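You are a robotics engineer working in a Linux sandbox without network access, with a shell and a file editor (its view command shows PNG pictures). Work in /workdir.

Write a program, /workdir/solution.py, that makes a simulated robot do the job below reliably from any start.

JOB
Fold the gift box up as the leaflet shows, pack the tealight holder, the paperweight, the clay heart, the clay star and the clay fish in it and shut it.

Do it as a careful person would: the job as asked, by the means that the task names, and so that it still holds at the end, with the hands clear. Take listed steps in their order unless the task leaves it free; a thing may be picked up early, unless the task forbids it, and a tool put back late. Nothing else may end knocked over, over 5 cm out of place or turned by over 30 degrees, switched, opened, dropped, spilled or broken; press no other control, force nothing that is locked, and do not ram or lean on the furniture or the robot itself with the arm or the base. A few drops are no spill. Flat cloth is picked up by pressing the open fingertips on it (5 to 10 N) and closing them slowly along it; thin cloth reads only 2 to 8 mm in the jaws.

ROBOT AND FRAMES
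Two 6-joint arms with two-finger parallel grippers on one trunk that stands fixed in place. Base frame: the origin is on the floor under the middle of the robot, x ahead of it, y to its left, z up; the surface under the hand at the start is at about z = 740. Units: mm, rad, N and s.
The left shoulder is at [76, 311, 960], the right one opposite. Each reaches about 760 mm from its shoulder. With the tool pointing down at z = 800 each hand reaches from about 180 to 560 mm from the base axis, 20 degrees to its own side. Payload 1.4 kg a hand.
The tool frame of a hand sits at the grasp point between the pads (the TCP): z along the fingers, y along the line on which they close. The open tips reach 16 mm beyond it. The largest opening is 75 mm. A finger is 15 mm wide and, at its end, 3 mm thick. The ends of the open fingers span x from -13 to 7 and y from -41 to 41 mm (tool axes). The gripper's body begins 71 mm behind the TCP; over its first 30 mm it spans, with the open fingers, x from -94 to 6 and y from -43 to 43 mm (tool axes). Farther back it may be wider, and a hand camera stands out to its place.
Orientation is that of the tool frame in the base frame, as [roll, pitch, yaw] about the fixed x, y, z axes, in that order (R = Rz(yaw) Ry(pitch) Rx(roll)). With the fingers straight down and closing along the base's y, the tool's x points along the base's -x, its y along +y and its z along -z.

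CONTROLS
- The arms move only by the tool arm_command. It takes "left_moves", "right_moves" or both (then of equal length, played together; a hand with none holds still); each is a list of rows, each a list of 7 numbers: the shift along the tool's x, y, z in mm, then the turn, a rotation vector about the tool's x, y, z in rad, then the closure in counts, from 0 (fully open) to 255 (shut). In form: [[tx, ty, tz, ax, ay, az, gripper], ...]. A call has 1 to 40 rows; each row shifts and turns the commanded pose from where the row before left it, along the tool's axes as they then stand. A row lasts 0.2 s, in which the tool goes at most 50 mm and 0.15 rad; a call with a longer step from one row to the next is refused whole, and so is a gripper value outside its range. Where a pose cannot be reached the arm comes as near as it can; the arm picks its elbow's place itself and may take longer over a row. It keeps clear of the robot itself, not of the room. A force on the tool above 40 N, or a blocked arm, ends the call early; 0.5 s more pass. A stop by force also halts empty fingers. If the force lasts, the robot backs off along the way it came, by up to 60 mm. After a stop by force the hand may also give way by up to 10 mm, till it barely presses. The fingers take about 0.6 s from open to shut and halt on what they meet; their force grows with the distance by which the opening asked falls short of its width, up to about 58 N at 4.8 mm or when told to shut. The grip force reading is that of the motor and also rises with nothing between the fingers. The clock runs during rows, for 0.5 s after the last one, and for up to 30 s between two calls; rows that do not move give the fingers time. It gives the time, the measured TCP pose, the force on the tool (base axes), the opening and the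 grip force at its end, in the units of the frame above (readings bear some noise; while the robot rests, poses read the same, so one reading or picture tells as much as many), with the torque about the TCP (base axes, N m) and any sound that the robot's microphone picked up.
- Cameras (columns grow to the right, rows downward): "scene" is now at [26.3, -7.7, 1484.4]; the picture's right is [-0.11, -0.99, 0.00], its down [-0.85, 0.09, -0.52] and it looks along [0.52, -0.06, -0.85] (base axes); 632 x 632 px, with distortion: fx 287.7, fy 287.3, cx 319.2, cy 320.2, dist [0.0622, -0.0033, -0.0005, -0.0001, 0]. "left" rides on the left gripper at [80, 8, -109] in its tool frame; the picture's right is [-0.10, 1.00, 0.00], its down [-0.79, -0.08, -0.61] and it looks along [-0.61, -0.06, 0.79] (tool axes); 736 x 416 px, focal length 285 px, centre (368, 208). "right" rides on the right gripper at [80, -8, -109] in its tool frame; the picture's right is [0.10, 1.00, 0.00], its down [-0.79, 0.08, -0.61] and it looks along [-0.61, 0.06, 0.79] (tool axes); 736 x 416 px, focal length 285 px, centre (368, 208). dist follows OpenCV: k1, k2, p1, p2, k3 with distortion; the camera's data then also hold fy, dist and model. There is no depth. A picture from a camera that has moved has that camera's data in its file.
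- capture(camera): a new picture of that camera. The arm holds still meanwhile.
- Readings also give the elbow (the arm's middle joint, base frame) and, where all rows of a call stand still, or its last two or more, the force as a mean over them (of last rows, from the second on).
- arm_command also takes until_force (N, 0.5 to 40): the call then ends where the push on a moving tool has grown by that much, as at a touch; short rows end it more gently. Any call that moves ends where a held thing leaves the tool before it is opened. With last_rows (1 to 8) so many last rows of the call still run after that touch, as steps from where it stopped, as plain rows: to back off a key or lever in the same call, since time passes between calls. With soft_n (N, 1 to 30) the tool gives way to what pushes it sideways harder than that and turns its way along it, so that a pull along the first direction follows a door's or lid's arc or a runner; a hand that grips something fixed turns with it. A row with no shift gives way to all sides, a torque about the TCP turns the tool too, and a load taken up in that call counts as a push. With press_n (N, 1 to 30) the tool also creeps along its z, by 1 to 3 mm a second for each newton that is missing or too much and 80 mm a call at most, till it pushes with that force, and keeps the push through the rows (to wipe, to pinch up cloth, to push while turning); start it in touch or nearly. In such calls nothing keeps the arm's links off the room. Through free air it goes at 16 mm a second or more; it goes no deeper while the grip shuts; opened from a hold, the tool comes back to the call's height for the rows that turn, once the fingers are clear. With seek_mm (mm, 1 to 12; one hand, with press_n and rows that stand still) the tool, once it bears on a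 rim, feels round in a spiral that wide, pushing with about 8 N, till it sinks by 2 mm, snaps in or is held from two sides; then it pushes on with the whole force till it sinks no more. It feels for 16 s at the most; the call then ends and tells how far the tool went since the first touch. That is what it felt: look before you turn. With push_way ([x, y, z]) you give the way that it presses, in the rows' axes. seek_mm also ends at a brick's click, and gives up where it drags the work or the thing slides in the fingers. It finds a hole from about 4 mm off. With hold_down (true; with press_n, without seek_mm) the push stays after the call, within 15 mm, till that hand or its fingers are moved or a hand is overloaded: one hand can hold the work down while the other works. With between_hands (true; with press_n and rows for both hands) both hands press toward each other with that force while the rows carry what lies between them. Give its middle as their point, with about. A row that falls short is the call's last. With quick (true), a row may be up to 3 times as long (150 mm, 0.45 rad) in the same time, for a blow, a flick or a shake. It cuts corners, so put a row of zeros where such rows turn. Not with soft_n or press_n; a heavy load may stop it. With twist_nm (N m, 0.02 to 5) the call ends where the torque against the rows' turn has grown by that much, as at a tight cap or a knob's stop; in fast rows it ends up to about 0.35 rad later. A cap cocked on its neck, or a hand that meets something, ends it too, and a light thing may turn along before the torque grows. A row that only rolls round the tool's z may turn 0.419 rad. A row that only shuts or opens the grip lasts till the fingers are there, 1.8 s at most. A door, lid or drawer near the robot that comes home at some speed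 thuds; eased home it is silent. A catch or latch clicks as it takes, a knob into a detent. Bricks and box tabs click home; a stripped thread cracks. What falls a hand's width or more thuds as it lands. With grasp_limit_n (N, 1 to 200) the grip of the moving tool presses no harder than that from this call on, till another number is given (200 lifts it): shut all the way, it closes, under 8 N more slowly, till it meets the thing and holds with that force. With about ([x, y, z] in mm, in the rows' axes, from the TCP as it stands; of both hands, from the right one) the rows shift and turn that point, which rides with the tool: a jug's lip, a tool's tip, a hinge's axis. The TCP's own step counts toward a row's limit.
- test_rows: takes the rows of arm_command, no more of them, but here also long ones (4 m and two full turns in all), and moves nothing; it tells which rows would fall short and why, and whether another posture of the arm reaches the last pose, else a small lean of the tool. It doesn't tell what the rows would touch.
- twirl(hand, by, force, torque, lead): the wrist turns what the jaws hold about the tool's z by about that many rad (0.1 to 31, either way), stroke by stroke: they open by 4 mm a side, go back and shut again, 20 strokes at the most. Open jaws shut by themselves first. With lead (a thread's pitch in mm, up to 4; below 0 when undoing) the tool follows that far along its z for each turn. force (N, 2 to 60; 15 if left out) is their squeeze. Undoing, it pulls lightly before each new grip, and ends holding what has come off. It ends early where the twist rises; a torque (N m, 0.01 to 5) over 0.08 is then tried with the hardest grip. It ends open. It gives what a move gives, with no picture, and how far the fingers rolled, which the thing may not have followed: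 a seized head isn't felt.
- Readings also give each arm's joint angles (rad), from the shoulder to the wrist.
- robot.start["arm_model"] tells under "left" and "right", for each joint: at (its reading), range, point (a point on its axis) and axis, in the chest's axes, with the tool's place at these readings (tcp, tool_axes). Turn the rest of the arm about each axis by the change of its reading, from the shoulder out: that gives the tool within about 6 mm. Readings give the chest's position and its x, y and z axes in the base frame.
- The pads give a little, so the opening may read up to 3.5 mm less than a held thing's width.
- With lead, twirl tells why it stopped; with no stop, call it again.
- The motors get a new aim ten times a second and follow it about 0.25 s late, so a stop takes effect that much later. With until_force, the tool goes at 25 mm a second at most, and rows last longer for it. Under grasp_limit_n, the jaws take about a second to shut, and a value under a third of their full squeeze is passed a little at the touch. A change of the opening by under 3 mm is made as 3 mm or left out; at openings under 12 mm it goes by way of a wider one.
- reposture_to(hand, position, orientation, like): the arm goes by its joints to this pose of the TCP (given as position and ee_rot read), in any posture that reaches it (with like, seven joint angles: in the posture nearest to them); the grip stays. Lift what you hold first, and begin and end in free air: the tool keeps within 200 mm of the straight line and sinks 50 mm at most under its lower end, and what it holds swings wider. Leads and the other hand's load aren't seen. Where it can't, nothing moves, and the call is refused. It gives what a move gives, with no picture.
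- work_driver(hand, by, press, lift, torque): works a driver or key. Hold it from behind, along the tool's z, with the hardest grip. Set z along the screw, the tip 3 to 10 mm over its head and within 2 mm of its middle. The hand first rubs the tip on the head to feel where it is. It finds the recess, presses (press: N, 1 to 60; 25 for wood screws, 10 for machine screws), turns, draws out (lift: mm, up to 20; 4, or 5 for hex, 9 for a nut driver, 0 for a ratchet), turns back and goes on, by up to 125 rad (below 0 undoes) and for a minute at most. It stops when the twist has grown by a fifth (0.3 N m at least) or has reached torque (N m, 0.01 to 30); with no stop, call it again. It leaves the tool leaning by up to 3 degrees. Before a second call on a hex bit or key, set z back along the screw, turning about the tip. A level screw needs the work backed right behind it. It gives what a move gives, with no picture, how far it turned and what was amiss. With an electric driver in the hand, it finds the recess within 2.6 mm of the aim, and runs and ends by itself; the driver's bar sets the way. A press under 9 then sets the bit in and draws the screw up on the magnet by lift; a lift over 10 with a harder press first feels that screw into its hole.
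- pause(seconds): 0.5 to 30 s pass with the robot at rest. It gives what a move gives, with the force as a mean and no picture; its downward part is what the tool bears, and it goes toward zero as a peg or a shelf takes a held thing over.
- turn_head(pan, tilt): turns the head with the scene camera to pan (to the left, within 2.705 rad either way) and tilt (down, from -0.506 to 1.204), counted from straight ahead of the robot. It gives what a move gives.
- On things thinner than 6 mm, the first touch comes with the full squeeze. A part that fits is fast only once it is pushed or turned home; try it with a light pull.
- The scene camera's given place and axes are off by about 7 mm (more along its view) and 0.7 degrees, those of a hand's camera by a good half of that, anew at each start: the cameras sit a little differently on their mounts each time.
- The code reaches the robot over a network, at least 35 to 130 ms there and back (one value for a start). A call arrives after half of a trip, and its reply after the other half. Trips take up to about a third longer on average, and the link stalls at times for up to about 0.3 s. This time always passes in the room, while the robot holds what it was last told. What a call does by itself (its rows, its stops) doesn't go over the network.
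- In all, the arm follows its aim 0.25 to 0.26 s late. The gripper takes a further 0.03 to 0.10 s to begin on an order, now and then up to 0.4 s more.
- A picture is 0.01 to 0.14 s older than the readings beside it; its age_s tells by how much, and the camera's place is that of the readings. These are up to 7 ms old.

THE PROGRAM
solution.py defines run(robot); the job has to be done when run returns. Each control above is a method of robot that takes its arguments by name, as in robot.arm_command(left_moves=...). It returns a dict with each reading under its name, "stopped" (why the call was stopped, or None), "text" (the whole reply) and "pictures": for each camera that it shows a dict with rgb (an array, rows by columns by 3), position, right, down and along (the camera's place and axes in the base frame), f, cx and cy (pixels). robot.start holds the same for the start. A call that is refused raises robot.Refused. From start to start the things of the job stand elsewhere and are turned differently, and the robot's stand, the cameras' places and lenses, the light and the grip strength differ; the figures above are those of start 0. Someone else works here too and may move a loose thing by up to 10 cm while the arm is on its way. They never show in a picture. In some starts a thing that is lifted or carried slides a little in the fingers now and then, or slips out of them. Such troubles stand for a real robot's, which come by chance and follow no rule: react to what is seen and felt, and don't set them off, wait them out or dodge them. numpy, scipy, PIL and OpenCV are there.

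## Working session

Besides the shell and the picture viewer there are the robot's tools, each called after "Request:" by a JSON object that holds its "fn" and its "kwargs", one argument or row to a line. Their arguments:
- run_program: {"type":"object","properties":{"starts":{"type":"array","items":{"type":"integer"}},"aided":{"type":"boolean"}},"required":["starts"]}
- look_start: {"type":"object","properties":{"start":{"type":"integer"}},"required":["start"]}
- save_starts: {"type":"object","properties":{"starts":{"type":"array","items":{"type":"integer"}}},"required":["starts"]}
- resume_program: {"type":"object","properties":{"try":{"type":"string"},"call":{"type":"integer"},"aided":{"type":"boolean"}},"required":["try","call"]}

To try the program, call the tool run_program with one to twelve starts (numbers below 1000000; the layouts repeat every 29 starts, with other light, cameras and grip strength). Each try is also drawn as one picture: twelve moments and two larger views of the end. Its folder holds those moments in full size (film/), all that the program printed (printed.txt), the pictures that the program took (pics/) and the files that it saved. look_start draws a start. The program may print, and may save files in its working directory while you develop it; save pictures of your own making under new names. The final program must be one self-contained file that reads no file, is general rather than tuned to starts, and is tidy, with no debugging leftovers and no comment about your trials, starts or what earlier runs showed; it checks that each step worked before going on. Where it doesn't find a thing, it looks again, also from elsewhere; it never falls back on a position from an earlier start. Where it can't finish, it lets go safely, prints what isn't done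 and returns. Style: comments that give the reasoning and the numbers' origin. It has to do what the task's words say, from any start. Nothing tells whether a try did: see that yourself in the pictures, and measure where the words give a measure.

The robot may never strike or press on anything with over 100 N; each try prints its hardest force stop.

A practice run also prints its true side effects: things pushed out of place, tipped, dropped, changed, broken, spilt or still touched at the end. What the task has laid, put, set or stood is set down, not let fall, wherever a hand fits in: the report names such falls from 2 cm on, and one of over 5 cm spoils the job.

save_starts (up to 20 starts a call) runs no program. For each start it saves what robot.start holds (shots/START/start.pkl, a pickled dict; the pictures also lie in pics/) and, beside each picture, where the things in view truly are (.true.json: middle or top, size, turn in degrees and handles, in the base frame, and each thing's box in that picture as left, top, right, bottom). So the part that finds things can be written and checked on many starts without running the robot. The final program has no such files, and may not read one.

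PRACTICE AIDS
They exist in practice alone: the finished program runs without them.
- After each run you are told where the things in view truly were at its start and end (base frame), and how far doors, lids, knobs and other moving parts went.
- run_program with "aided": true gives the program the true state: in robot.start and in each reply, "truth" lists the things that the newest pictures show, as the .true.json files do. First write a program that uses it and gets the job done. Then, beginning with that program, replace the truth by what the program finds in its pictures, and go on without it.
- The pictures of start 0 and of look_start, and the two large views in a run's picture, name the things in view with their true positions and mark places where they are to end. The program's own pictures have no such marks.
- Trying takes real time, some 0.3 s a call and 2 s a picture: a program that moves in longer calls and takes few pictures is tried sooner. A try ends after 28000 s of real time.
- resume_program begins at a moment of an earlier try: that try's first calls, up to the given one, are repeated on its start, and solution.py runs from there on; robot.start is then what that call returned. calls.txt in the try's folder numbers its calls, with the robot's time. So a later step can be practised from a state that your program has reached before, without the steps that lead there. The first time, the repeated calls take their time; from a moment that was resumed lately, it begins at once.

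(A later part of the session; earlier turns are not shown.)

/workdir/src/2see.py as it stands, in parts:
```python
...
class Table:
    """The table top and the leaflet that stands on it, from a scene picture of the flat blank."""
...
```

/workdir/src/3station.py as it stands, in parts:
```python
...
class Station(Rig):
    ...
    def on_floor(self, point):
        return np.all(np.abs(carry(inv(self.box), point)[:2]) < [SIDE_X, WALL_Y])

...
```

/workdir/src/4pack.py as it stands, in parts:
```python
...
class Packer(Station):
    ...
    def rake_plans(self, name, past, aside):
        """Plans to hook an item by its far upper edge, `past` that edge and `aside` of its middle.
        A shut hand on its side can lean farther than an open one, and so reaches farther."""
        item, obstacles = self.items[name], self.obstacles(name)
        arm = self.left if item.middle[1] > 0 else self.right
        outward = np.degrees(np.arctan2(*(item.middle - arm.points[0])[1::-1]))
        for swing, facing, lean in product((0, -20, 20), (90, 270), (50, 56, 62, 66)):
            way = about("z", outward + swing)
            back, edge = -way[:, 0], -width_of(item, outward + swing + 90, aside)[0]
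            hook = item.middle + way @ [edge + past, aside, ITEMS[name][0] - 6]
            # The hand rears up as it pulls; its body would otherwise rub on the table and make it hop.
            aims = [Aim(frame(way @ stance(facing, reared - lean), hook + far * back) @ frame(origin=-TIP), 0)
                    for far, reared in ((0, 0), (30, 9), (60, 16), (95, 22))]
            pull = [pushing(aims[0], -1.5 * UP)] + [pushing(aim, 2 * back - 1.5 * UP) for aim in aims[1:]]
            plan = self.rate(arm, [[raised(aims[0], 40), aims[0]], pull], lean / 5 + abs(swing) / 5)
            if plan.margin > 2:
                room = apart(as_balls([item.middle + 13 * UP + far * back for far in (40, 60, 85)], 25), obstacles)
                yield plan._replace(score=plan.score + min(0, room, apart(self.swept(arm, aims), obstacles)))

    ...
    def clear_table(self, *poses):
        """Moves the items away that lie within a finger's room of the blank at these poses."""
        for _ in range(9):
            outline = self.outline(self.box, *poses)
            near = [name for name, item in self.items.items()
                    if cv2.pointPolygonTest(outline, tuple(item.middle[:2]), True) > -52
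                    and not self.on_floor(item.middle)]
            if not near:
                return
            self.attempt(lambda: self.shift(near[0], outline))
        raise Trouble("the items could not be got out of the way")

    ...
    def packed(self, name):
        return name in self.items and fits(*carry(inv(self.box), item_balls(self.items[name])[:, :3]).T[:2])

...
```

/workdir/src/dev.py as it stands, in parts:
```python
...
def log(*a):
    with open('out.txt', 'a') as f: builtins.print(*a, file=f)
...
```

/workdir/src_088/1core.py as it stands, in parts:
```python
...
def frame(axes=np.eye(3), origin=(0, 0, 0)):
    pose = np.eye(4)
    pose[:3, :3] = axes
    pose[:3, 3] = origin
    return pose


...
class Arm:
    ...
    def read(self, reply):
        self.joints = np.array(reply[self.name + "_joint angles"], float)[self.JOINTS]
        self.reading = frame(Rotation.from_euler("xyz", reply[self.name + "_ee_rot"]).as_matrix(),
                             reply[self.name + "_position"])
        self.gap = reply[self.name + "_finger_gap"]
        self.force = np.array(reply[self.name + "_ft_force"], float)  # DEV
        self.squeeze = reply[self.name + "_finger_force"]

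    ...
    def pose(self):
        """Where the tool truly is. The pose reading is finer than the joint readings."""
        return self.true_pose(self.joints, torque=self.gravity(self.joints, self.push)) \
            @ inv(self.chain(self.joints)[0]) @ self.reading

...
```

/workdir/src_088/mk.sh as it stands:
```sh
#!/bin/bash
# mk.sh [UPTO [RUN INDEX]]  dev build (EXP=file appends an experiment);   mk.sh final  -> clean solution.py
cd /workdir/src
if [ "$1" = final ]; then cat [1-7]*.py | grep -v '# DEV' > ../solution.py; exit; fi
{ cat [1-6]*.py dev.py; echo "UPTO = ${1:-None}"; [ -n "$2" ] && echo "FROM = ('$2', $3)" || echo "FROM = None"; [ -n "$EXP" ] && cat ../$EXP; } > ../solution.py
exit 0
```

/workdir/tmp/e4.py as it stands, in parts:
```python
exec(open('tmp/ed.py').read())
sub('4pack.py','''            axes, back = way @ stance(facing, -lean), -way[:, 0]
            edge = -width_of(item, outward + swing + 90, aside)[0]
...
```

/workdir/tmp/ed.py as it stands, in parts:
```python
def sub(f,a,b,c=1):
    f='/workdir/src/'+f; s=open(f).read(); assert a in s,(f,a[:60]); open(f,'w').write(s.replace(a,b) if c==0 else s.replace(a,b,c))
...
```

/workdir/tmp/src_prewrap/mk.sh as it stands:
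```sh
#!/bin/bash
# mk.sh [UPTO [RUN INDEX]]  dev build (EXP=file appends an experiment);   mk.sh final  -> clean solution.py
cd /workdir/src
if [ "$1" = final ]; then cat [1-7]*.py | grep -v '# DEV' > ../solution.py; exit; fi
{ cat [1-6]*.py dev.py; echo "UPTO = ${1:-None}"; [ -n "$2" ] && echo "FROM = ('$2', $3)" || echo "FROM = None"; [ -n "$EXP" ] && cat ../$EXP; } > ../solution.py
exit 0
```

```bash
cd /workdir; for d in runs/091*; do echo $d; grep -v '^left\|^\[[0-9]\.' $d/out.txt | cut -c1-170; done
```

```text
runs/091_start305
 look 82 box [487.3  79.7] -8.6 err [0. 0.] -0.6 fit 0.000 
  rake clay fish [771.5 236.3 740. ] 9 (-10, 10) [791.9 215.6 750. ] [ 0.8 -0.4 -0.4]
    hooked l miss [-0.3 -3.5 -2.9]  gap 0.0 38.7    
    raked l miss [ 2.6 -2.7  5.2]  gap 0.0 38.6    
 look 111 box [487.3  79.7] -8.6 err [ 0. -0.] -0.6 fit 0.000 
[731.4 253.6 740. ]
  rake clay fish [731.4 253.6 740. ] 15 (0,) [763.4 239.4 750. ] [ 0.8 -0.4 -0.5]
    hooked l miss [-1.1 -2.5 -2.9]  gap 0.0 38.5    
    raked l miss [ 4.  -5.3  2.8]  gap 0.0 38.8    
 look 133 box [487.3  79.7] -8.6 err [-0. -0.] -0.6 fit 0.000 
[647.3 294.2 740. ]
runs/091_start334
 look 77 box [495.6  78.9] -8.2 err [0. 0.] -0.2 fit 0.000 
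  rake clay fish [780.2 237.7 740. ] 9 (-18, 18) [795.7 210.6 750. ] [ 0.8 -0.4 -0.4]
    hooked l miss [ 0.  -0.6 -3.2]  gap 0.0 38.2    
    raked l miss [ 3.9 -0.7  8.6]  gap 0.0 38.5    
 look 106 box [495.6  78.9] -8.2 err [-0. -0.] -0.2 fit 0.000 
[753.8 250.9 740. ]
  rake clay fish [753.8 250.9 740. ] 15 (0,) [784.7 237.1 750. ] [ 0.8 -0.4 -0.4]
    hooked l miss [-0.3 -1.  -2.3]  gap 0.0 39.0    
    raked l miss [ 0.9 -2.7 -0.2]  gap 0.0 38.3    
 look 132 box [495.6  78.9] -8.2 err [-0. -0.] -0.2 fit 0.000 
[673.2 287.2 740. ]
runs/091_start363
 look 80 box [480.6  75.7] -8.2 err [0. 0.] -0.2 fit 0.000 
  rake clay fish [765.3 234.2 740. ] 9 (-18, 18) [781.8 206.5 750. ] [ 0.8 -0.4 -0.4]
    hooked l miss [-1.4  0.1  0.8]  gap 0.0 36.2    
    raked l miss [ -7.2  -2.4 -16.2]  gap 0.0 36.2    
 look 109 box [480.6  75.7] -8.2 err [ 0. -0.] -0.2 fit 0.000 
[709.6 260.4 740. ]
  rake clay fish [709.6 260.4 740. ] 15 (0,) [745.1 258.3 750. ] [ 0.8 -0.1 -0.6]
    hooked l miss [ 0.3  1.1 -2.7]  gap 0.0 36.1    
    raked l miss [ 2.3 -3.2  2.2]  gap 0.0 36.5    
 look 131 box [478.3  75.8] -7.7 err [-0.3  0.1] 0.3 fit 0.000 
[620.8 271.9 740. ]
runs/091_start392
 look 81 box [476.4  71.9] -8.0 err [0. 0.] 0.0 fit 0.000 
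  rake clay fish [759.9 231.1 740. ] 9 (-10, 10) [779.5 210.6 750. ] [ 0.8 -0.4 -0.4]
    hover l miss [ -6.   -1.5 -12.6]  gap 0.0 38.8    
  lead left 22 [0. 0. 0.] [ 2.5 -0.4 -1.7]
  lead right 2 [0. 0. 0.] [-0.7  0.  -0.4]
  !! 98.9 stopped in row 18 (left hand): the arm was blocked; the commanded pose is now the measured one []
TROUBLE stopped in row 18 (left hand): the arm was blocked; the commanded pose is now the measured one
  !! miss left 4.8 [ 0.1  1.7  0.4 -0.   1.2 -1.7]
  !! miss left 4.8 [ 0.1  1.7  0.4 -0.   1.2 -1.7]
  !! miss left 4.8 [ 0.1  1.7  0.4 -0.   1.2 -1.7]
  !! miss left 4.8 [ 0.1  1.7  0.4 -0.   1.2 -1.7]
  lead left 15 [0. 0. 0.] [-11.5   1.2   3.3]
  lead right 0 [0. 0. 0.] [-0.9  0.4  0.3]
  !! 102.1 stopped in row 10 (left hand): the arm was blocked; the commanded pose is now the measured one []
  lead left 568 [0. 0. 0.] [ 2.9  0.4 -0.9]
  lead right 0 [0. 0. 0.] [ 0.2  0.6 -0.3]
  !! 103.2 stopped in row 2 (left hand): the force on the tool passed its limit at 40 N (the readings are from after the stop); the commanded pose is now the measured one
 look 111 box [476.4  71.8] -8.0 err [ 0. -0.] 0.0 fit 0.000 
[759.7 231.4 740. ]
  rake clay fish [759.7 231.4 740. ] 9 (-10, 10) [778.5 211.3 750. ] [ 0.8 -0.4 -0.4]
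    hooked l miss [ 0.4 -0.1 -0.8]  gap 0.0 0.1    
    raked l miss [ 5.9 -1.4  8.5]  gap 0.0 0.0    
 look 140 box [476.4  71.9] -8.0 err [-0.  0.] 0.0 fit 0.000 
[720.1 251.4 740. ]
runs/091_start44
 look 71 box [491.6  82.4] -7.9 err [0. 0.] 0.1 fit 0.000 
  rake clay fish [774.9 241.3 740. ] 9 (-10, 10) [795.  221.1 750. ] [ 0.8 -0.4 -0.4]
    hooked l miss [ 0.1 -0.7  0.8]  gap 0.0 35.9    
    raked l miss [-10.4  -0.9 -19.6]  gap 0.0 35.9    
 look 100 box [491.6  82.4] -7.9 err [-0. -0.] 0.1 fit 0.000 
[724.  262.4 740. ]
  rake clay fish [724.  262.4 740. ] 15 (0,) [761.4 260.3 750. ] [ 0.9 -0.  -0.5]
    hooked l miss [0.4 2.1 0.3]  gap 0.0 36.1    
    raked l miss [ 1.8 -0.7  2.3]  gap 0.0 36.1    
 look 121 box [490.9  82.3] -7.7 err [ 0.3 -0.1] 0.3 fit 0.000 
[634.3 275.4 740. ]
runs/091_start73
 look 79 box [483.4  76.5] -8.2 err [0. 0.] -0.2 fit 0.000 
  rake clay fish [767.9 235.3 740. ] 9 (-10, 10) [786.8 215.3 750. ] [ 0.8 -0.4 -0.4]
    hover l miss [-3.3 -1.5 -8.6]  gap 0.0 38.2    
    hooked l miss [ 2.8 -1.2 15.5]  gap 0.0 39.4    
  lead left 85 [-1.8  0.9 -1.5] [ 3.7 -3.   3.2]
    raked l miss [-28.8   8.6 -45. ]  gap 0.0 38.3    
 look 108 box [483.4  76.5] -8.2 err [-0. -0.] -0.2 fit 0.000 
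[769.2 235.8 740. ]
  rake clay fish [769.2 235.8 740. ] 9 (-18, 18) [784.5 208.8 750. ] [ 0.8 -0.4 -0.4]
    hooked l miss [-1.5 -1.3 -3.6]  gap 0.0 38.8    
    raked l miss [ 1.5 -2.  -3.3]  gap 0.0 38.4    
 look 137 box [483.4  76.5] -8.2 err [-0. -0.] -0.2 fit 0.000 
[716.4 259.7 740. ]
```

```bash
cd /workdir; cat > tmp/e5.py <<'E'
exec(open('tmp/ed.py').read())
sub('4pack.py','''            if plan.margin > 2:
                room''','''            # An arm that is all but stretched sways, so every other try keeps the elbow more bent.
            if plan.margin > (6 if self.tries[name] % 2 else 2):
                room''')
sub('4pack.py','''        for _ in range(9):
            if self.packed(name):''','''        for _ in range(11):
            if self.packed(name):''')
E
python tmp/e5.py
cat > dev/x7.py <<'E'
_down = Packer.set_down
def set_down(self, arm, name, place):
    victim = 'clay star' if int(self.robot.start['left_position'][0] * 10) % 3 else 'clay heart'
    if name == victim and self.angles['flap'] > 20 and self.on_floor(place.pose[:3, 3]) and not hasattr(self, 'spoilt'):
        self.spoilt = True; log('  spoil', name)
        place = place._replace(pose=frame(origin=16 * self.box[:3, 1]) @ place.pose)
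    _down(self, arm, name, place)
Packer.set_down = set_down
E
EXP=dev/x7.py src/mk.sh
```

```text
(no output)
```

Request:
{"fn": "run_program", "kwargs": {
  "starts": [392,368,352,375,333,348,367,358,361,350,356,372],
  "aided": true
}}

```text
start 392: the program ran to its end; ended at 1782 s after 640 calls; force stops 0; side effects: none; picture: runs/092_start392/film.png
truly, at the start (base frame, mm): gift box middle [484.0, 75.0, 741.0], turned 172.0 degrees; tealight holder middle [413.0, -497.0, 749.0], turned 97.0 degrees; gift box inside top [484.0, 74.0, 743.0], turned 172.0 degrees; paperweight middle [643.0, -338.0, 749.0], turned -160.0 degrees; clay heart middle [421.0, 387.0, 748.0], turned 126.0 degrees; clay star middle [701.0, 327.0, 748.0], turned 129.0 degrees; clay fish middle [768.0, 234.0, 748.0], turned -109.0 degrees; gift box lid flap middle [438.0, -243.0, 741.0], turned to 0.0 degrees (shut 90.0, open 0.0); gift box right front ear middle [379.0, 204.0, 741.0], turned to -0.0 degrees (shut 90.0, open 0.0); gift box right lid wing middle [342.0, -129.0, 741.0], turned to 0.0 degrees (shut 90.0, open 0.0); gift box lid middle [453.0, -142.0, 741.0], turned to 0.0 degrees (shut 90.0, open 0.0); gift box inner wall middle [508.0, 243.0, 741.0], turned to -0.0 degrees (shut 90.0, open 0.0)
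truly, at the end (base frame, mm): gift box middle [366.0, 21.0, 741.0], turned 175.0 degrees; gift box inside top [366.0, 19.0, 743.0], turned 175.0 degrees; paperweight middle [420.0, -31.0, 752.0], turned 158.0 degrees; clay heart middle [329.0, 44.0, 751.0], turned 89.0 degrees; clay star middle [410.0, 52.0, 751.0], turned 180.0 degrees; clay fish middle [374.0, -18.0, 751.0], turned 88.0 degrees; gift box wall top middle [372.0, 104.0, 792.0], turned to 94.8 degrees (shut 90.0, open 0.0); gift box front wall middle [373.0, 107.0, 767.0], turned to 89.5 degrees (shut 90.0, open 0.0); gift box inner wall middle [372.0, 100.0, 767.0], turned to 84.4 degrees (shut 90.0, open 0.0)
truly, parts that move: gift box lid flap turns from 90 (shut) to 0 (open) degrees: 0 at the start, -0.1 to 111 on the way, 85.4 at the end; gift box right front ear turns from 90 (shut) to 0 (open) degrees: -0 at the start, -17.5 to 147.1 on the way, 89.6 at the end; gift box right lid wing turns from 90 (shut) to 0 (open) degrees: 0 at the start, -0.8 to 156.4 on the way, 92.8 at the end; gift box lid turns from 90 (shut) to 0 (open) degrees: 0 at the start, -0.9 to 94.3 on the way, 94.3 at the end; gift box inner wall turns from 90 (shut) to 0 (open) degrees: -0 at the start, -0.5 to 109.2 on the way, 84.4 at the end; gift box wall top turns from 90 (shut) to 0 (open) degrees: -0 at the start, -0.2 to 142.8 on the way, 94.8 at the end; gift box front wall turns from 90 (shut) to 0 (open) degrees: -0 at the start, -0.1 to 91.2 on the way, 89.5 at the end; gift box right back ear turns from 90 (shut) to 0 (open) degrees: 0 at the start, -17.4 to 161.5 on the way, 89.5 at the end

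start 368: the program ran to its end; ended at 1471 s after 520 calls; force stops 0; side effects: none; picture: runs/092_start368/film.png
truly, at the start (base frame, mm): gift box middle [471.0, 10.0, 741.0], turned -177.0 degrees; tealight holder middle [374.0, -436.0, 749.0], turned -5.0 degrees; gift box inside top [471.0, 8.0, 743.0], turned -177.0 degrees; paperweight middle [628.0, -410.0, 749.0], turned 0.0 degrees; clay heart middle [577.0, 281.0, 748.0], turned -18.0 degrees; clay star middle [382.0, 244.0, 748.0], turned -1.0 degrees; clay fish middle [749.0, 169.0, 748.0], turned 42.0 degrees; gift box right lid wing middle [369.0, -217.0, 741.0], turned to 0.0 degrees (shut 90.0, open 0.0); gift box lid flap middle [485.0, -311.0, 741.0], turned to 0.0 degrees (shut 90.0, open 0.0); gift box lid middle [480.0, -209.0, 741.0], turned to 0.0 degrees (shut 90.0, open 0.0); gift box inner wall middle [463.0, 180.0, 741.0], turned to -0.0 degrees (shut 90.0, open 0.0); gift box right back ear middle [354.0, -107.0, 741.0], turned to 0.0 degrees (shut 90.0, open 0.0); gift box right front ear middle [344.0, 117.0, 741.0], turned to -0.0 degrees (shut 90.0, open 0.0)
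truly, at the end (base frame, mm): gift box middle [389.0, 31.0, 741.0], turned 180.0 degrees; clay star middle [441.0, 72.0, 751.0], turned -109.0 degrees; gift box wall top middle [389.0, 114.0, 792.0], turned to 90.7 degrees (shut 90.0, open 0.0); gift box front wall middle [389.0, 117.0, 767.0], turned to 89.4 degrees (shut 90.0, open 0.0); gift box inner wall middle [389.0, 110.0, 767.0], turned to 88.6 degrees (shut 90.0, open 0.0)
truly, parts that move: gift box right lid wing turns from 90 (shut) to 0 (open) degrees: 0 at the start, -1 to 157 on the way, 91.7 at the end; gift box lid flap turns from 90 (shut) to 0 (open) degrees: 0 at the start, 0 to 108.4 on the way, 86.5 at the end; gift box lid turns from 90 (shut) to 0 (open) degrees: 0 at the start, -1.1 to 93.2 on the way, 93.2 at the end; gift box inner wall turns from 90 (shut) to 0 (open) degrees: -0 at the start, -0 to 110.8 on the way, 88.6 at the end; gift box right back ear turns from 90 (shut) to 0 (open) degrees: 0 at the start, -27.9 to 161.5 on the way, 89.5 at the end; gift box right front ear turns from 90 (shut) to 0 (open) degrees: -0 at the start, -27.9 to 146.8 on the way, 89.6 at the end; gift box wall top turns from 90 (shut) to 0 (open) degrees: -0 at the start, -0.2 to 143.9 on the way, 90.7 at the end; gift box right side turns from 90 (shut) to 0 (open) degrees: 0 at the start, -0.3 to 146.6 on the way, 89.2 at the end

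start 352: the program ran to its end; ended at 1613 s after 611 calls; force stops 0; side effects: none; picture: runs/092_start352/film.png
truly, at the start (base frame, mm): gift box middle [480.0, 117.0, 741.0], turned -157.0 degrees; tealight holder middle [458.0, -325.0, 749.0], turned -98.0 degrees; gift box inside top [480.0, 116.0, 743.0], turned -157.0 degrees; paperweight middle [730.0, -304.0, 749.0], turned -57.0 degrees; clay heart middle [418.0, 468.0, 748.0], turned -175.0 degrees; clay star middle [625.0, 493.0, 748.0], turned -19.0 degrees; clay fish middle [490.0, 379.0, 748.0], turned -22.0 degrees; gift box right side middle [367.0, 69.0, 741.0], turned to 0.0 degrees (shut 90.0, open 0.0); gift box right back ear middle [412.0, -34.0, 741.0], turned to 0.0 degrees (shut 90.0, open 0.0); gift box right front ear middle [323.0, 172.0, 741.0], turned to -0.0 degrees (shut 90.0, open 0.0); gift box right lid wing middle [465.0, -131.0, 741.0], turned to 0.0 degrees (shut 90.0, open 0.0); gift box back wall middle [524.0, 14.0, 741.0], turned to -0.0 degrees (shut 90.0, open 0.0); gift box front wall middle [435.0, 220.0, 741.0], turned to -0.0 degrees (shut 90.0, open 0.0); gift box wall top middle [424.0, 247.0, 741.0], turned to -0.0 degrees (shut 90.0, open 0.0); gift box lid middle [566.0, -84.0, 741.0], turned to 0.0 degrees (shut 90.0, open 0.0); gift box inner wall middle [412.0, 273.0, 741.0], turned to -0.0 degrees (shut 90.0, open 0.0)
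truly, at the end (base frame, mm): clay star middle [480.0, 90.0, 751.0], turned -8.0 degrees; gift box wall top middle [433.0, 127.0, 792.0], turned to 94.3 degrees (shut 90.0, open 0.0); gift box front wall middle [433.0, 130.0, 767.0], turned to 89.5 degrees (shut 90.0, open 0.0); gift box inner wall middle [433.0, 123.0, 767.0], turned to 84.9 degrees (shut 90.0, open 0.0)
truly, parts that move: gift box right side turns from 90 (shut) to 0 (open) degrees: 0 at the start, 0 to 142.6 on the way, 89.7 at the end; gift box right back ear turns from 90 (shut) to 0 (open) degrees: 0 at the start, -18.2 to 161.4 on the way, 89.5 at the end; gift box right front ear turns from 90 (shut) to 0 (open) degrees: -0 at the start, -18.2 to 147.2 on the way, 89.6 at the end; gift box right lid wing turns from 90 (shut) to 0 (open) degrees: 0 at the start, -0.3 to 153 on the way, 89.8 at the end; gift box back wall turns from 90 (shut) to 0 (open) degrees: -0 at the start, -2.9 to 90.5 on the way, 87.7 at the end; gift box front wall turns from 90 (shut) to 0 (open) degrees: -0 at the start, -0.1 to 91 on the way, 89.5 at the end; gift box wall top turns from 90 (shut) to 0 (open) degrees: -0 at the start, -0.2 to 145.1 on the way, 94.3 at the end; gift box lid turns from 90 (shut) to 0 (open) degrees: 0 at the start, -1 to 94.7 on the way, 94.7 at the end

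start 375: the program ran to its end; ended at 1504 s after 562 calls; force stops 0; side effects: none; picture: runs/092_start375/film.png
truly, at the start (base frame, mm): gift box middle [512.0, 111.0, 741.0], turned -176.0 degrees; tealight holder middle [490.0, -317.0, 749.0], turned 129.0 degrees; gift box inside top [512.0, 110.0, 743.0], turned -176.0 degrees; paperweight middle [690.0, -273.0, 749.0], turned -85.0 degrees; clay heart middle [464.0, 346.0, 748.0], turned 1.0 degrees; clay star middle [344.0, 324.0, 748.0], turned -153.0 degrees; clay fish middle [616.0, 400.0, 748.0], turned 12.0 degrees; gift box right lid wing middle [414.0, -118.0, 741.0], turned to 0.0 degrees (shut 90.0, open 0.0); gift box right back ear middle [397.0, -8.0, 741.0], turned to 0.0 degrees (shut 90.0, open 0.0); gift box right front ear middle [383.0, 216.0, 741.0], turned to -0.0 degrees (shut 90.0, open 0.0); gift box inner wall middle [501.0, 281.0, 741.0], turned to -0.0 degrees (shut 90.0, open 0.0); gift box wall top middle [502.0, 252.0, 741.0], turned to -0.0 degrees (shut 90.0, open 0.0); gift box right side middle [390.0, 104.0, 741.0], turned to 0.0 degrees (shut 90.0, open 0.0); gift box front wall middle [504.0, 224.0, 741.0], turned to -0.0 degrees (shut 90.0, open 0.0); gift box lid middle [526.0, -107.0, 741.0], turned to 0.0 degrees (shut 90.0, open 0.0); gift box back wall middle [519.0, -1.0, 741.0], turned to -0.0 degrees (shut 90.0, open 0.0)
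truly, at the end (base frame, mm): gift box middle [434.0, 39.0, 741.0], turned -178.0 degrees; paperweight middle [480.0, -4.0, 752.0], turned -123.0 degrees; clay star middle [477.0, 86.0, 751.0], turned 69.0 degrees; clay fish middle [432.0, 9.0, 751.0], turned -88.0 degrees; gift box wall top middle [432.0, 123.0, 793.0], turned to 84.9 degrees (shut 90.0, open 0.0); gift box front wall middle [432.0, 126.0, 767.0], turned to 89.5 degrees (shut 90.0, open 0.0); gift box inner wall middle [432.0, 119.0, 768.0], turned to 94.6 degrees (shut 90.0, open 0.0)
truly, parts that move: gift box right lid wing turns from 90 (shut) to 0 (open) degrees: 0 at the start, -0.2 to 155.3 on the way, 90.6 at the end; gift box right back ear turns from 90 (shut) to 0 (open) degrees: 0 at the start, -24.2 to 161.4 on the way, 89.7 at the end; gift box right front ear turns from 90 (shut) to 0 (open) degrees: -0 at the start, -24.3 to 147.1 on the way, 89.6 at the end; gift box inner wall turns from 90 (shut) to 0 (open) degrees: -0 at the start, -0 to 108.8 on the way, 94.6 at the end; gift box wall top turns from 90 (shut) to 0 (open) degrees: -0 at the start, -0.2 to 139.8 on the way, 84.9 at the end; gift box right side turns from 90 (shut) to 0 (open) degrees: 0 at the start, 0 to 144.9 on the way, 88.9 at the end; gift box front wall turns from 90 (shut) to 0 (open) degrees: -0 at the start, -0.1 to 90.7 on the way, 89.5 at the end; gift box lid turns from 90 (shut) to 0 (open) degrees: 0 at the start, -1.1 to 93.3 on the way, 93.3 at the end

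start 333: the program ran to its end; ended at 1499 s after 535 calls; force stops 0; side effects: none; picture: runs/092_start333/film.png
truly, at the start (base frame, mm): gift box middle [481.0, 68.0, 741.0], turned -169.0 degrees; tealight holder middle [411.0, -412.0, 749.0], turned 85.0 degrees; gift box inside top [482.0, 67.0, 743.0], turned -169.0 degrees; paperweight middle [696.0, -373.0, 749.0], turned -143.0 degrees; clay heart middle [471.0, 371.0, 748.0], turned -2.0 degrees; clay star middle [384.0, 308.0, 748.0], turned 85.0 degrees; clay fish middle [586.0, 373.0, 748.0], turned -150.0 degrees; gift box right front ear middle [340.0, 155.0, 741.0], turned to -0.0 degrees (shut 90.0, open 0.0); gift box right side middle [361.0, 45.0, 741.0], turned to 0.0 degrees (shut 90.0, open 0.0); gift box front wall middle [460.0, 179.0, 741.0], turned to -0.0 degrees (shut 90.0, open 0.0); gift box wall top middle [454.0, 207.0, 741.0], turned to -0.0 degrees (shut 90.0, open 0.0); gift box inner wall middle [449.0, 235.0, 741.0], turned to -0.0 degrees (shut 90.0, open 0.0); gift box right back ear middle [383.0, -65.0, 741.0], turned to 0.0 degrees (shut 90.0, open 0.0); gift box back wall middle [503.0, -42.0, 741.0], turned to -0.0 degrees (shut 90.0, open 0.0); gift box left front ear middle [579.0, 202.0, 741.0], turned to -0.0 degrees (shut 90.0, open 0.0); gift box left side middle [601.0, 92.0, 741.0], turned to 0.0 degrees (shut 90.0, open 0.0)
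truly, at the end (base frame, mm): gift box middle [434.0, 47.0, 741.0], turned -178.0 degrees; paperweight middle [484.0, 7.0, 752.0], turned -141.0 degrees; clay heart middle [378.0, 74.0, 751.0], turned -50.0 degrees; clay star middle [480.0, 95.0, 751.0], turned -63.0 degrees; clay fish middle [432.0, 19.0, 751.0], turned 90.0 degrees; gift box wall top middle [431.0, 130.0, 792.0], turned to 94.9 degrees (shut 90.0, open 0.0); gift box front wall middle [431.0, 133.0, 767.0], turned to 89.5 degrees (shut 90.0, open 0.0); gift box inner wall middle [431.0, 126.0, 767.0], turned to 84.3 degrees (shut 90.0, open 0.0)
truly, parts that move: gift box right front ear turns from 90 (shut) to 0 (open) degrees: -0 at the start, -19.2 to 147.6 on the way, 89.6 at the end; gift box right side turns from 90 (shut) to 0 (open) degrees: 0 at the start, -0.1 to 143 on the way, 89.7 at the end; gift box front wall turns from 90 (shut) to 0 (open) degrees: -0 at the start, -0.1 to 91.1 on the way, 89.5 at the end; gift box wall top turns from 90 (shut) to 0 (open) degrees: -0 at the start, -0.2 to 139.9 on the way, 94.9 at the end; gift box inner wall turns from 90 (shut) to 0 (open) degrees: -0 at the start, -0 to 97.2 on the way, 84.3 at the end; gift box right back ear turns from 90 (shut) to 0 (open) degrees: 0 at the start, -19.2 to 161.4 on the way, 89.5 at the end; gift box back wall turns from 90 (shut) to 0 (open) degrees: -0 at the start, -1.7 to 90.5 on the way, 87.7 at the end; gift box left front ear turns from 90 (shut) to 0 (open) degrees: -0 at the start, -13.1 to 147 on the way, 89.6 at the end

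start 348: the program ran to its end; ended at 1525 s after 543 calls; force stops 0; side effects: none; picture: runs/092_start348/film.png
truly, at the start (base frame, mm): gift box middle [453.0, 62.0, 741.0], turned 161.0 degrees; tealight holder middle [493.0, -417.0, 749.0], turned -13.0 degrees; gift box inside top [452.0, 61.0, 743.0], turned 161.0 degrees; paperweight middle [516.0, -304.0, 749.0], turned 109.0 degrees; clay heart middle [504.0, 336.0, 748.0], turned 65.0 degrees; clay star middle [642.0, 40.0, 748.0], turned 112.0 degrees; clay fish middle [680.0, 167.0, 748.0], turned -72.0 degrees; gift box right side middle [337.0, 102.0, 741.0], turned to 0.0 degrees (shut 90.0, open 0.0); gift box right lid wing middle [275.0, -112.0, 741.0], turned to 0.0 degrees (shut 90.0, open 0.0); gift box right back ear middle [301.0, -4.0, 741.0], turned to 0.0 degrees (shut 90.0, open 0.0); gift box right front ear middle [374.0, 208.0, 741.0], turned to -0.0 degrees (shut 90.0, open 0.0); gift box lid middle [382.0, -145.0, 741.0], turned to 0.0 degrees (shut 90.0, open 0.0); gift box lid flap middle [348.0, -242.0, 741.0], turned to 0.0 degrees (shut 90.0, open 0.0); gift box back wall middle [416.0, -44.0, 741.0], turned to -0.0 degrees (shut 90.0, open 0.0); gift box front wall middle [489.0, 168.0, 741.0], turned to -0.0 degrees (shut 90.0, open 0.0); gift box wall top middle [498.0, 196.0, 741.0], turned to -0.0 degrees (shut 90.0, open 0.0)
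truly, at the end (base frame, mm): clay heart middle [332.0, 63.0, 751.0], turned -5.0 degrees; gift box wall top middle [385.0, 104.0, 793.0], turned to 85.2 degrees (shut 90.0, open 0.0); gift box front wall middle [385.0, 107.0, 767.0], turned to 89.5 degrees (shut 90.0, open 0.0); gift box inner wall middle [385.0, 100.0, 768.0], turned to 94.4 degrees (shut 90.0, open 0.0)
truly, parts that move: gift box right side turns from 90 (shut) to 0 (open) degrees: 0 at the start, 0 to 145.9 on the way, 88.9 at the end; gift box right lid wing turns from 90 (shut) to 0 (open) degrees: 0 at the start, -2.2 to 153.3 on the way, 89.8 at the end; gift box right back ear turns from 90 (shut) to 0 (open) degrees: 0 at the start, -27 to 161.3 on the way, 89.7 at the end; gift box right front ear turns from 90 (shut) to 0 (open) degrees: -0 at the start, -27.1 to 147.1 on the way, 89.6 at the end; gift box lid turns from 90 (shut) to 0 (open) degrees: 0 at the start, -0.9 to 94.1 on the way, 94.1 at the end; gift box lid flap turns from 90 (shut) to 0 (open) degrees: 0 at the start, -0.1 to 109.2 on the way, 85.2 at the end; gift box back wall turns from 90 (shut) to 0 (open) degrees: -0 at the start, -2.8 to 90.5 on the way, 87.6 at the end; gift box front wall turns from 90 (shut) to 0 (open) degrees: -0 at the start, -0.1 to 90 on the way, 89.5 at the end

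start 367: the program ran to its end; ended at 1354 s after 494 calls; force stops 0; side effects: none; picture: runs/092_start367/film.png
truly, at the start (base frame, mm): gift box middle [442.0, 10.0, 741.0], turned -172.0 degrees; tealight holder middle [539.0, -443.0, 749.0], turned -73.0 degrees; gift box inside top [443.0, 8.0, 743.0], turned -172.0 degrees; paperweight middle [371.0, -439.0, 749.0], turned -78.0 degrees; clay heart middle [316.0, 271.0, 748.0], turned -161.0 degrees; clay star middle [740.0, 274.0, 748.0], turned -146.0 degrees; clay fish middle [551.0, 265.0, 748.0], turned -42.0 degrees; gift box right back ear middle [337.0, -117.0, 741.0], turned to 0.0 degrees (shut 90.0, open 0.0); gift box right lid wing middle [361.0, -226.0, 741.0], turned to 0.0 degrees (shut 90.0, open 0.0); gift box right side middle [321.0, -7.0, 741.0], turned to 0.0 degrees (shut 90.0, open 0.0); gift box back wall middle [457.0, -101.0, 741.0], turned to -0.0 degrees (shut 90.0, open 0.0); gift box lid middle [472.0, -208.0, 741.0], turned to 0.0 degrees (shut 90.0, open 0.0); gift box lid flap middle [486.0, -309.0, 741.0], turned to 0.0 degrees (shut 90.0, open 0.0); gift box right front ear middle [306.0, 105.0, 741.0], turned to -0.0 degrees (shut 90.0, open 0.0); gift box left back ear middle [578.0, -85.0, 741.0], turned to 0.0 degrees (shut 90.0, open 0.0); gift box left lid wing middle [583.0, -196.0, 741.0], turned to 0.0 degrees (shut 90.0, open 0.0)
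truly, at the end (base frame, mm): gift box middle [387.0, 30.0, 741.0], turned -179.0 degrees; tealight holder middle [334.0, -15.0, 752.0], turned 76.0 degrees; gift box inside top [387.0, 29.0, 743.0], turned -179.0 degrees; paperweight middle [434.0, -12.0, 752.0], turned 111.0 degrees; clay heart middle [339.0, 61.0, 751.0], turned 177.0 degrees; clay star middle [437.0, 59.0, 751.0], turned -96.0 degrees; clay fish middle [385.0, -1.0, 751.0], turned -88.0 degrees; gift box wall top middle [386.0, 114.0, 792.0], turned to 91.6 degrees (shut 90.0, open 0.0); gift box right front ear middle [318.0, 113.0, 767.0], turned to 89.6 degrees (shut 90.0, open 0.0); gift box front wall middle [386.0, 117.0, 767.0], turned to 89.4 degrees (shut 90.0, open 0.0); gift box inner wall middle [386.0, 110.0, 767.0], turned to 87.6 degrees (shut 90.0, open 0.0); gift box lid flap middle [386.0, 106.0, 767.0], turned to 85.8 degrees (shut 90.0, open 0.0)
truly, parts that move: gift box right back ear turns from 90 (shut) to 0 (open) degrees: 0 at the start, -24.9 to 161.5 on the way, 89.5 at the end; gift box right lid wing turns from 90 (shut) to 0 (open) degrees: 0 at the start, 0 to 157.3 on the way, 91.7 at the end; gift box right side turns from 90 (shut) to 0 (open) degrees: 0 at the start, -0.3 to 145.1 on the way, 89.3 at the end; gift box back wall turns from 90 (shut) to 0 (open) degrees: -0 at the start, -2.9 to 90.5 on the way, 87.6 at the end; gift box lid turns from 90 (shut) to 0 (open) degrees: 0 at the start, -0.8 to 93.9 on the way, 93.9 at the end; gift box lid flap turns from 90 (shut) to 0 (open) degrees: 0 at the start, 0 to 110.6 on the way, 85.8 at the end; gift box right front ear turns from 90 (shut) to 0 (open) degrees: -0 at the start, -24.9 to 146.5 on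 the way, 89.6 at the end; gift box left back ear turns from 90 (shut) to 0 (open) degrees: 0 at the start, -16.2 to 154.1 on the way, 89.5 at the end

start 358: the program ran to its end; ended at 1445 s after 518 calls; force stops 0; side effects: none; picture: runs/092_start358/film.png
truly, at the start (base frame, mm): gift box middle [439.0, 125.0, 741.0], turned 154.0 degrees; tealight holder middle [750.0, -305.0, 749.0], turned 3.0 degrees; gift box inside top [438.0, 124.0, 743.0], turned 154.0 degrees; paperweight middle [434.0, -492.0, 749.0], turned -91.0 degrees; clay heart middle [341.0, 372.0, 748.0], turned -44.0 degrees; clay star middle [695.0, 285.0, 748.0], turned -36.0 degrees; clay fish middle [444.0, 429.0, 748.0], turned -167.0 degrees; gift box right lid wing middle [242.0, -27.0, 741.0], turned to 0.0 degrees (shut 90.0, open 0.0); gift box right side middle [329.0, 178.0, 741.0], turned to 0.0 degrees (shut 90.0, open 0.0); gift box lid middle [344.0, -72.0, 741.0], turned to -0.0 degrees (shut 90.0, open 0.0); gift box right front ear middle [378.0, 280.0, 741.0], turned to -0.0 degrees (shut 90.0, open 0.0); gift box lid flap middle [300.0, -165.0, 741.0], turned to 0.0 degrees (shut 90.0, open 0.0); gift box right back ear middle [281.0, 77.0, 741.0], turned to 0.0 degrees (shut 90.0, open 0.0); gift box back wall middle [391.0, 24.0, 741.0], turned to -0.0 degrees (shut 90.0, open 0.0); gift box front wall middle [488.0, 227.0, 741.0], turned to -0.0 degrees (shut 90.0, open 0.0); gift box wall top middle [500.0, 253.0, 741.0], turned to -0.0 degrees (shut 90.0, open 0.0)
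truly, at the end (base frame, mm): clay star middle [437.0, 61.0, 751.0], turned 27.0 degrees; gift box wall top middle [391.0, 105.0, 792.0], turned to 95.0 degrees (shut 90.0, open 0.0); gift box front wall middle [391.0, 109.0, 767.0], turned to 89.5 degrees (shut 90.0, open 0.0); gift box inner wall middle [391.0, 101.0, 767.0], turned to 84.2 degrees (shut 90.0, open 0.0)
truly, parts that move: gift box right lid wing turns from 90 (shut) to 0 (open) degrees: 0 at the start, -0.1 to 157.1 on the way, 93.6 at the end; gift box right side turns from 90 (shut) to 0 (open) degrees: 0 at the start, -0.2 to 147 on the way, 91.4 at the end; gift box lid turns from 90 (shut) to 0 (open) degrees: -0 at the start, -0.9 to 94.6 on the way, 94.6 at the end; gift box right front ear turns from 90 (shut) to 0 (open) degrees: -0 at the start, -29 to 147.1 on the way, 89.6 at the end; gift box lid flap turns from 90 (shut) to 0 (open) degrees: 0 at the start, -0.1 to 113.6 on the way, 85.1 at the end; gift box right back ear turns from 90 (shut) to 0 (open) degrees: 0 at the start, -28.9 to 161.1 on the way, 89.5 at the end; gift box back wall turns from 90 (shut) to 0 (open) degrees: -0 at the start, -1.4 to 90.5 on the way, 87.7 at the end; gift box front wall turns from 90 (shut) to 0 (open) degrees: -0 at the start, -0.1 to 90.7 on the way, 89.5 at the end

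start 361: the program ran to its end; ended at 1686 s after 597 calls; force stops 0; side effects: none; picture: runs/092_start361/film.png
truly, at the start (base frame, mm): gift box middle [384.0, 80.0, 741.0], turned 170.0 degrees; tealight holder middle [602.0, -288.0, 749.0], turned 70.0 degrees; gift box inside top [384.0, 78.0, 743.0], turned 170.0 degrees; paperweight middle [423.0, -362.0, 749.0], turned -6.0 degrees; clay heart middle [352.0, 389.0, 748.0], turned -162.0 degrees; clay star middle [285.0, 273.0, 748.0], turned -25.0 degrees; clay fish middle [533.0, 423.0, 748.0], turned -123.0 degrees; gift box wall top middle [408.0, 219.0, 741.0], turned to -0.0 degrees (shut 90.0, open 0.0); gift box inner wall middle [413.0, 247.0, 741.0], turned to -0.0 degrees (shut 90.0, open 0.0); gift box front wall middle [403.0, 190.0, 741.0], turned to -0.0 degrees (shut 90.0, open 0.0); gift box right front ear middle [283.0, 211.0, 741.0], turned to -0.0 degrees (shut 90.0, open 0.0); gift box left front ear middle [523.0, 170.0, 741.0], turned to -0.0 degrees (shut 90.0, open 0.0); gift box right side middle [264.0, 101.0, 741.0], turned to 0.0 degrees (shut 90.0, open 0.0); gift box left side middle [504.0, 59.0, 741.0], turned to 0.0 degrees (shut 90.0, open 0.0); gift box lid flap middle [329.0, -237.0, 741.0], turned to 0.0 degrees (shut 90.0, open 0.0); gift box back wall middle [365.0, -31.0, 741.0], turned to -0.0 degrees (shut 90.0, open 0.0)
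truly, at the end (base frame, mm): gift box middle [382.0, 20.0, 741.0], turned -180.0 degrees; clay star middle [430.0, 48.0, 751.0], turned -144.0 degrees; gift box wall top middle [382.0, 103.0, 792.0], turned to 91.4 degrees (shut 90.0, open 0.0); gift box front wall middle [382.0, 107.0, 767.0], turned to 89.4 degrees (shut 90.0, open 0.0); gift box inner wall middle [382.0, 100.0, 767.0], turned to 87.9 degrees (shut 90.0, open 0.0)
truly, parts that move: gift box wall top turns from 90 (shut) to 0 (open) degrees: -0 at the start, -0.2 to 142.2 on the way, 91.4 at the end; gift box inner wall turns from 90 (shut) to 0 (open) degrees: -0 at the start, -0 to 109.6 on the way, 87.9 at the end; gift box front wall turns from 90 (shut) to 0 (open) degrees: -0 at the start, -0.1 to 90.7 on the way, 89.4 at the end; gift box right front ear turns from 90 (shut) to 0 (open) degrees: -0 at the start, -17.4 to 147.1 on the way, 89.6 at the end; gift box left front ear turns from 90 (shut) to 0 (open) degrees: -0 at the start, -24.5 to 147 on the way, 89.6 at the end; gift box right side turns from 90 (shut) to 0 (open) degrees: 0 at the start, 0 to 142.3 on the way, 89.2 at the end; gift box left side turns from 90 (shut) to 0 (open) degrees: 0 at the start, 0 to 145 on the way, 89.3 at the end; gift box lid flap turns from 90 (shut) to 0 (open) degrees: 0 at the start, -0.1 to 109.7 on the way, 86.1 at the end

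start 350: the program ran to its end; ended at 1521 s after 549 calls; force stops 0; side effects: none; picture: runs/092_start350/film.png
truly, at the start (base frame, mm): gift box middle [393.0, 69.0, 741.0], turned 169.0 degrees; tealight holder middle [578.0, -366.0, 749.0], turned -68.0 degrees; gift box inside top [393.0, 67.0, 743.0], turned 169.0 degrees; paperweight middle [332.0, -452.0, 749.0], turned 7.0 degrees; clay heart middle [377.0, 356.0, 748.0], turned 40.0 degrees; clay star middle [495.0, 521.0, 748.0], turned -1.0 degrees; clay fish middle [309.0, 461.0, 748.0], turned -122.0 degrees; gift box right back ear middle [252.0, -18.0, 741.0], turned to 0.0 degrees (shut 90.0, open 0.0); gift box back wall middle [372.0, -41.0, 741.0], turned to -0.0 degrees (shut 90.0, open 0.0); gift box right lid wing middle [241.0, -128.0, 741.0], turned to 0.0 degrees (shut 90.0, open 0.0); gift box right front ear middle [295.0, 202.0, 741.0], turned to -0.0 degrees (shut 90.0, open 0.0); gift box right side middle [273.0, 92.0, 741.0], turned to 0.0 degrees (shut 90.0, open 0.0); gift box wall top middle [420.0, 207.0, 741.0], turned to -0.0 degrees (shut 90.0, open 0.0); gift box inner wall middle [425.0, 235.0, 741.0], turned to -0.0 degrees (shut 90.0, open 0.0); gift box front wall middle [414.0, 179.0, 741.0], turned to -0.0 degrees (shut 90.0, open 0.0); gift box lid middle [352.0, -146.0, 741.0], turned to 0.0 degrees (shut 90.0, open 0.0)
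truly, at the end (base frame, mm): gift box middle [384.0, 34.0, 741.0], turned 180.0 degrees; tealight holder middle [332.0, -11.0, 752.0], turned 94.0 degrees; gift box inside top [384.0, 32.0, 743.0], turned 180.0 degrees; paperweight middle [431.0, -12.0, 752.0], turned -172.0 degrees; clay heart middle [333.0, 61.0, 751.0], turned -17.0 degrees; clay star middle [435.0, 66.0, 751.0], turned -101.0 degrees; clay fish middle [382.0, 1.0, 751.0], turned -88.0 degrees; gift box wall top middle [384.0, 118.0, 792.0], turned to 91.0 degrees (shut 90.0, open 0.0); gift box front wall middle [384.0, 121.0, 767.0], turned to 89.4 degrees (shut 90.0, open 0.0); gift box inner wall middle [384.0, 114.0, 767.0], turned to 88.4 degrees (shut 90.0, open 0.0); gift box lid flap middle [384.0, 109.0, 768.0], turned to 86.0 degrees (shut 90.0, open 0.0); gift box left front ear middle [451.0, 118.0, 767.0], turned to 89.6 degrees (shut 90.0, open 0.0)
truly, parts that move: gift box right back ear turns from 90 (shut) to 0 (open) degrees: 0 at the start, -23.7 to 161.6 on the way, 89.5 at the end; gift box back wall turns from 90 (shut) to 0 (open) degrees: -0 at the start, -2.1 to 90.5 on the way, 87.6 at the end; gift box right lid wing turns from 90 (shut) to 0 (open) degrees: 0 at the start, 0 to 153.6 on the way, 89.5 at the end; gift box right front ear turns from 90 (shut) to 0 (open) degrees: -0 at the start, -23.7 to 146.9 on the way, 89.6 at the end; gift box right side turns from 90 (shut) to 0 (open) degrees: 0 at the start, 0 to 144.7 on the way, 89.2 at the end; gift box wall top turns from 90 (shut) to 0 (open) degrees: -0 at the start, -0.2 to 143.2 on the way, 91 at the end; gift box inner wall turns from 90 (shut) to 0 (open) degrees: -0 at the start, -0 to 110 on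 the way, 88.4 at the end; gift box front wall turns from 90 (shut) to 0 (open) degrees: -0 at the start, -0.1 to 90.7 on the way, 89.4 at the end

start 356: the program ran to its end; ended at 73 s after 35 calls; force stops 0; side effects: none; picture: runs/092_start356/film.png
truly, at the start (base frame, mm): gift box middle [372.0, 62.0, 741.0], turned 164.0 degrees; tealight holder middle [345.0, -362.0, 749.0], turned -25.0 degrees; gift box inside top [371.0, 60.0, 743.0], turned 164.0 degrees; paperweight middle [439.0, -410.0, 749.0], turned 135.0 degrees; clay heart middle [404.0, 465.0, 748.0], turned -114.0 degrees; clay star middle [370.0, 338.0, 748.0], turned -147.0 degrees; clay fish middle [610.0, 294.0, 748.0], turned -82.0 degrees; gift box inner wall middle [419.0, 225.0, 741.0], turned to -0.0 degrees (shut 90.0, open 0.0); gift box wall top middle [411.0, 197.0, 741.0], turned to -0.0 degrees (shut 90.0, open 0.0); gift box front wall middle [403.0, 170.0, 741.0], turned to -0.0 degrees (shut 90.0, open 0.0); gift box right front ear middle [286.0, 204.0, 741.0], turned to -0.0 degrees (shut 90.0, open 0.0); gift box left front ear middle [520.0, 136.0, 741.0], turned to -0.0 degrees (shut 90.0, open 0.0); gift box right side middle [254.0, 96.0, 741.0], turned to 0.0 degrees (shut 90.0, open 0.0); gift box lid flap middle [283.0, -247.0, 741.0], turned to 0.0 degrees (shut 90.0, open 0.0); gift box left side middle [489.0, 28.0, 741.0], turned to 0.0 degrees (shut 90.0, open 0.0); gift box back wall middle [341.0, -46.0, 741.0], turned to -0.0 degrees (shut 90.0, open 0.0)
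truly, at the end (base frame, mm): gift box middle [372.0, 62.0, 741.0], turned 164.0 degrees; tealight holder middle [345.0, -362.0, 749.0], turned -25.0 degrees; gift box inside top [371.0, 60.0, 743.0], turned 164.0 degrees; paperweight middle [439.0, -410.0, 749.0], turned 135.0 degrees; clay heart middle [404.0, 465.0, 748.0], turned -114.0 degrees; clay star middle [370.0, 338.0, 748.0], turned -147.0 degrees; clay fish middle [610.0, 294.0, 748.0], turned -82.0 degrees; gift box lid flap middle [283.0, -247.0, 741.0], turned to 0.0 degrees (shut 90.0, open 0.0); gift box right front ear middle [286.0, 204.0, 741.0], turned to -0.0 degrees (shut 90.0, open 0.0); gift box inner wall middle [419.0, 225.0, 741.0], turned to -0.0 degrees (shut 90.0, open 0.0); gift box wall top middle [411.0, 197.0, 741.0], turned to -0.0 degrees (shut 90.0, open 0.0); gift box left lid wing middle [418.0, -183.0, 741.0], turned to 0.0 degrees (shut 90.0, open 0.0); gift box front wall middle [403.0, 170.0, 741.0], turned to -0.0 degrees (shut 90.0, open 0.0); gift box lid middle [311.0, -149.0, 741.0], turned to -0.0 degrees (shut 90.0, open 0.0); gift box right lid wing middle [203.0, -121.0, 741.0], turned to 0.0 degrees (shut 90.0, open 0.0); gift box right side middle [254.0, 96.0, 741.0], turned to 0.0 degrees (shut 90.0, open 0.0)
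truly, parts that move: gift box inner wall turns from 90 (shut) to 0 (open) degrees: -0 at the start, -0 to -0 on the way, -0 at the end; gift box wall top turns from 90 (shut) to 0 (open) degrees: -0 at the start, -0 to -0 on the way, -0 at the end; gift box front wall turns from 90 (shut) to 0 (open) degrees: -0 at the start, -0 to -0 on the way, -0 at the end; gift box right front ear turns from 90 (shut) to 0 (open) degrees: -0 at the start, -0 to -0 on the way, -0 at the end; gift box left front ear turns from 90 (shut) to 0 (open) degrees: -0 at the start, -0 to -0 on the way, -0 at the end; gift box right side turns from 90 (shut) to 0 (open) degrees: 0 at the start, 0 to 0 on the way, 0 at the end; gift box lid flap turns from 90 (shut) to 0 (open) degrees: 0 at the start, 0 to 0 on the way, 0 at the end; gift box left side turns from 90 (shut) to 0 (open) degrees: 0 at the start, 0 to 0 on the way, 0 at the end

start 372: the program ran to its end; ended at 1469 s after 539 calls; force stops 0; side effects: none; picture: runs/092_start372/film.png
truly, at the start (base frame, mm): gift box middle [460.0, 104.0, 741.0], turned -175.0 degrees; tealight holder middle [362.0, -348.0, 749.0], turned -89.0 degrees; gift box inside top [460.0, 102.0, 743.0], turned -175.0 degrees; paperweight middle [577.0, -351.0, 749.0], turned 113.0 degrees; clay heart middle [541.0, 467.0, 748.0], turned -149.0 degrees; clay star middle [440.0, 405.0, 748.0], turned 149.0 degrees; clay fish middle [346.0, 490.0, 748.0], turned -167.0 degrees; gift box lid flap middle [488.0, -217.0, 741.0], turned to 0.0 degrees (shut 90.0, open 0.0); gift box right lid wing middle [368.0, -128.0, 741.0], turned to 0.0 degrees (shut 90.0, open 0.0); gift box lid middle [479.0, -115.0, 741.0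], turned to 0.0 degrees (shut 90.0, open 0.0); gift box right front ear middle [329.0, 205.0, 741.0], turned to -0.0 degrees (shut 90.0, open 0.0); gift box left lid wing middle [591.0, -108.0, 741.0], turned to 0.0 degrees (shut 90.0, open 0.0); gift box inner wall middle [445.0, 273.0, 741.0], turned to -0.0 degrees (shut 90.0, open 0.0)
truly, at the end (base frame, mm): clay star middle [413.0, 74.0, 751.0], turned -9.0 degrees; gift box wall top middle [365.0, 113.0, 792.0], turned to 93.9 degrees (shut 90.0, open 0.0); gift box front wall middle [365.0, 116.0, 767.0], turned to 89.5 degrees (shut 90.0, open 0.0); gift box inner wall middle [365.0, 109.0, 767.0], turned to 85.3 degrees (shut 90.0, open 0.0)
truly, parts that move: gift box lid flap turns from 90 (shut) to 0 (open) degrees: 0 at the start, -0.1 to 111.3 on the way, 85.4 at the end; gift box right lid wing turns from 90 (shut) to 0 (open) degrees: 0 at the start, 0 to 156.4 on the way, 92.2 at the end; gift box lid turns from 90 (shut) to 0 (open) degrees: 0 at the start, -0.9 to 94.3 on the way, 94.3 at the end; gift box right front ear turns from 90 (shut) to 0 (open) degrees: -0 at the start, -28 to 146.8 on the way, 89.6 at the end; gift box left lid wing turns from 90 (shut) to 0 (open) degrees: 0 at the start, 0 to 157.2 on the way, 91.5 at the end; gift box inner wall turns from 90 (shut) to 0 (open) degrees: -0 at the start, -0 to 109.3 on the way, 85.3 at the end; gift box wall top turns from 90 (shut) to 0 (open) degrees: -0 at the start, -0.3 to 142.1 on the way, 93.9 at the end; gift box front wall turns from 90 (shut) to 0 (open) degrees: -0 at the start, -0.1 to 90.7 on the way, 89.5 at the end
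```

```bash
cd /workdir; dev/s 092 | cut -c1-330
```

```text
start333 1378s/1812r looks 6:3 10:2 12:3 13:3 20:0 21:2 | 11:leftx3 DONE call 535 real 2045
start348 1405s/1881r looks 4:4 13:4 20:0 21:2 | 11:left DONE call 543 real 2123
start350 1403s/1796r looks 6:3 13:3 19:2 20:0 21:2 | 11:leftx2 DONE call 549 real 2023
start352 1494s/1999r looks 4:4 6:3 10:4 13:4 17:2 20:0 21:2 | 11:leftx2 DONE call 611 real 2214
start356 4s/7r looks  | FAILED Trouble("the left hand's camera does not make out the blank")
start358 1326s/1745r looks 4:2 13:3 16:2 20:0 21:2 | DONE call 518 real 1935
start361 1563s/1995r looks 4:3 6:4 10:3 13:3 20:0 21:2 | 11:left DONE call 597 real 2216
start367 1235s/1556r looks 20:1 21:2 | 11:left DONE call 494 real 1779
start368 1352s/1747r looks 4:2 12:4 15:2 20:0 21:2 | 11:left 12:T[stopped in row 12 (right hand): the arm ] DONE call 520 real 1929
start372 1351s/1769r looks 4:3 5:3 6:3 20:0 21:2 | 11:leftx2 DONE call 539 real 1994
start375 1386s/1846r looks 4:4 6:4 13:3 20:0 21:2 | 11:left DONE call 562 real 2064
start392 1634s/2216r looks 4:2 6:6 11:6 13:3 15:4 19:2 20:1 21:3 | 11:leftx2 19:T[the jaws did not get the clay star] DONE call 640 real 2480
```

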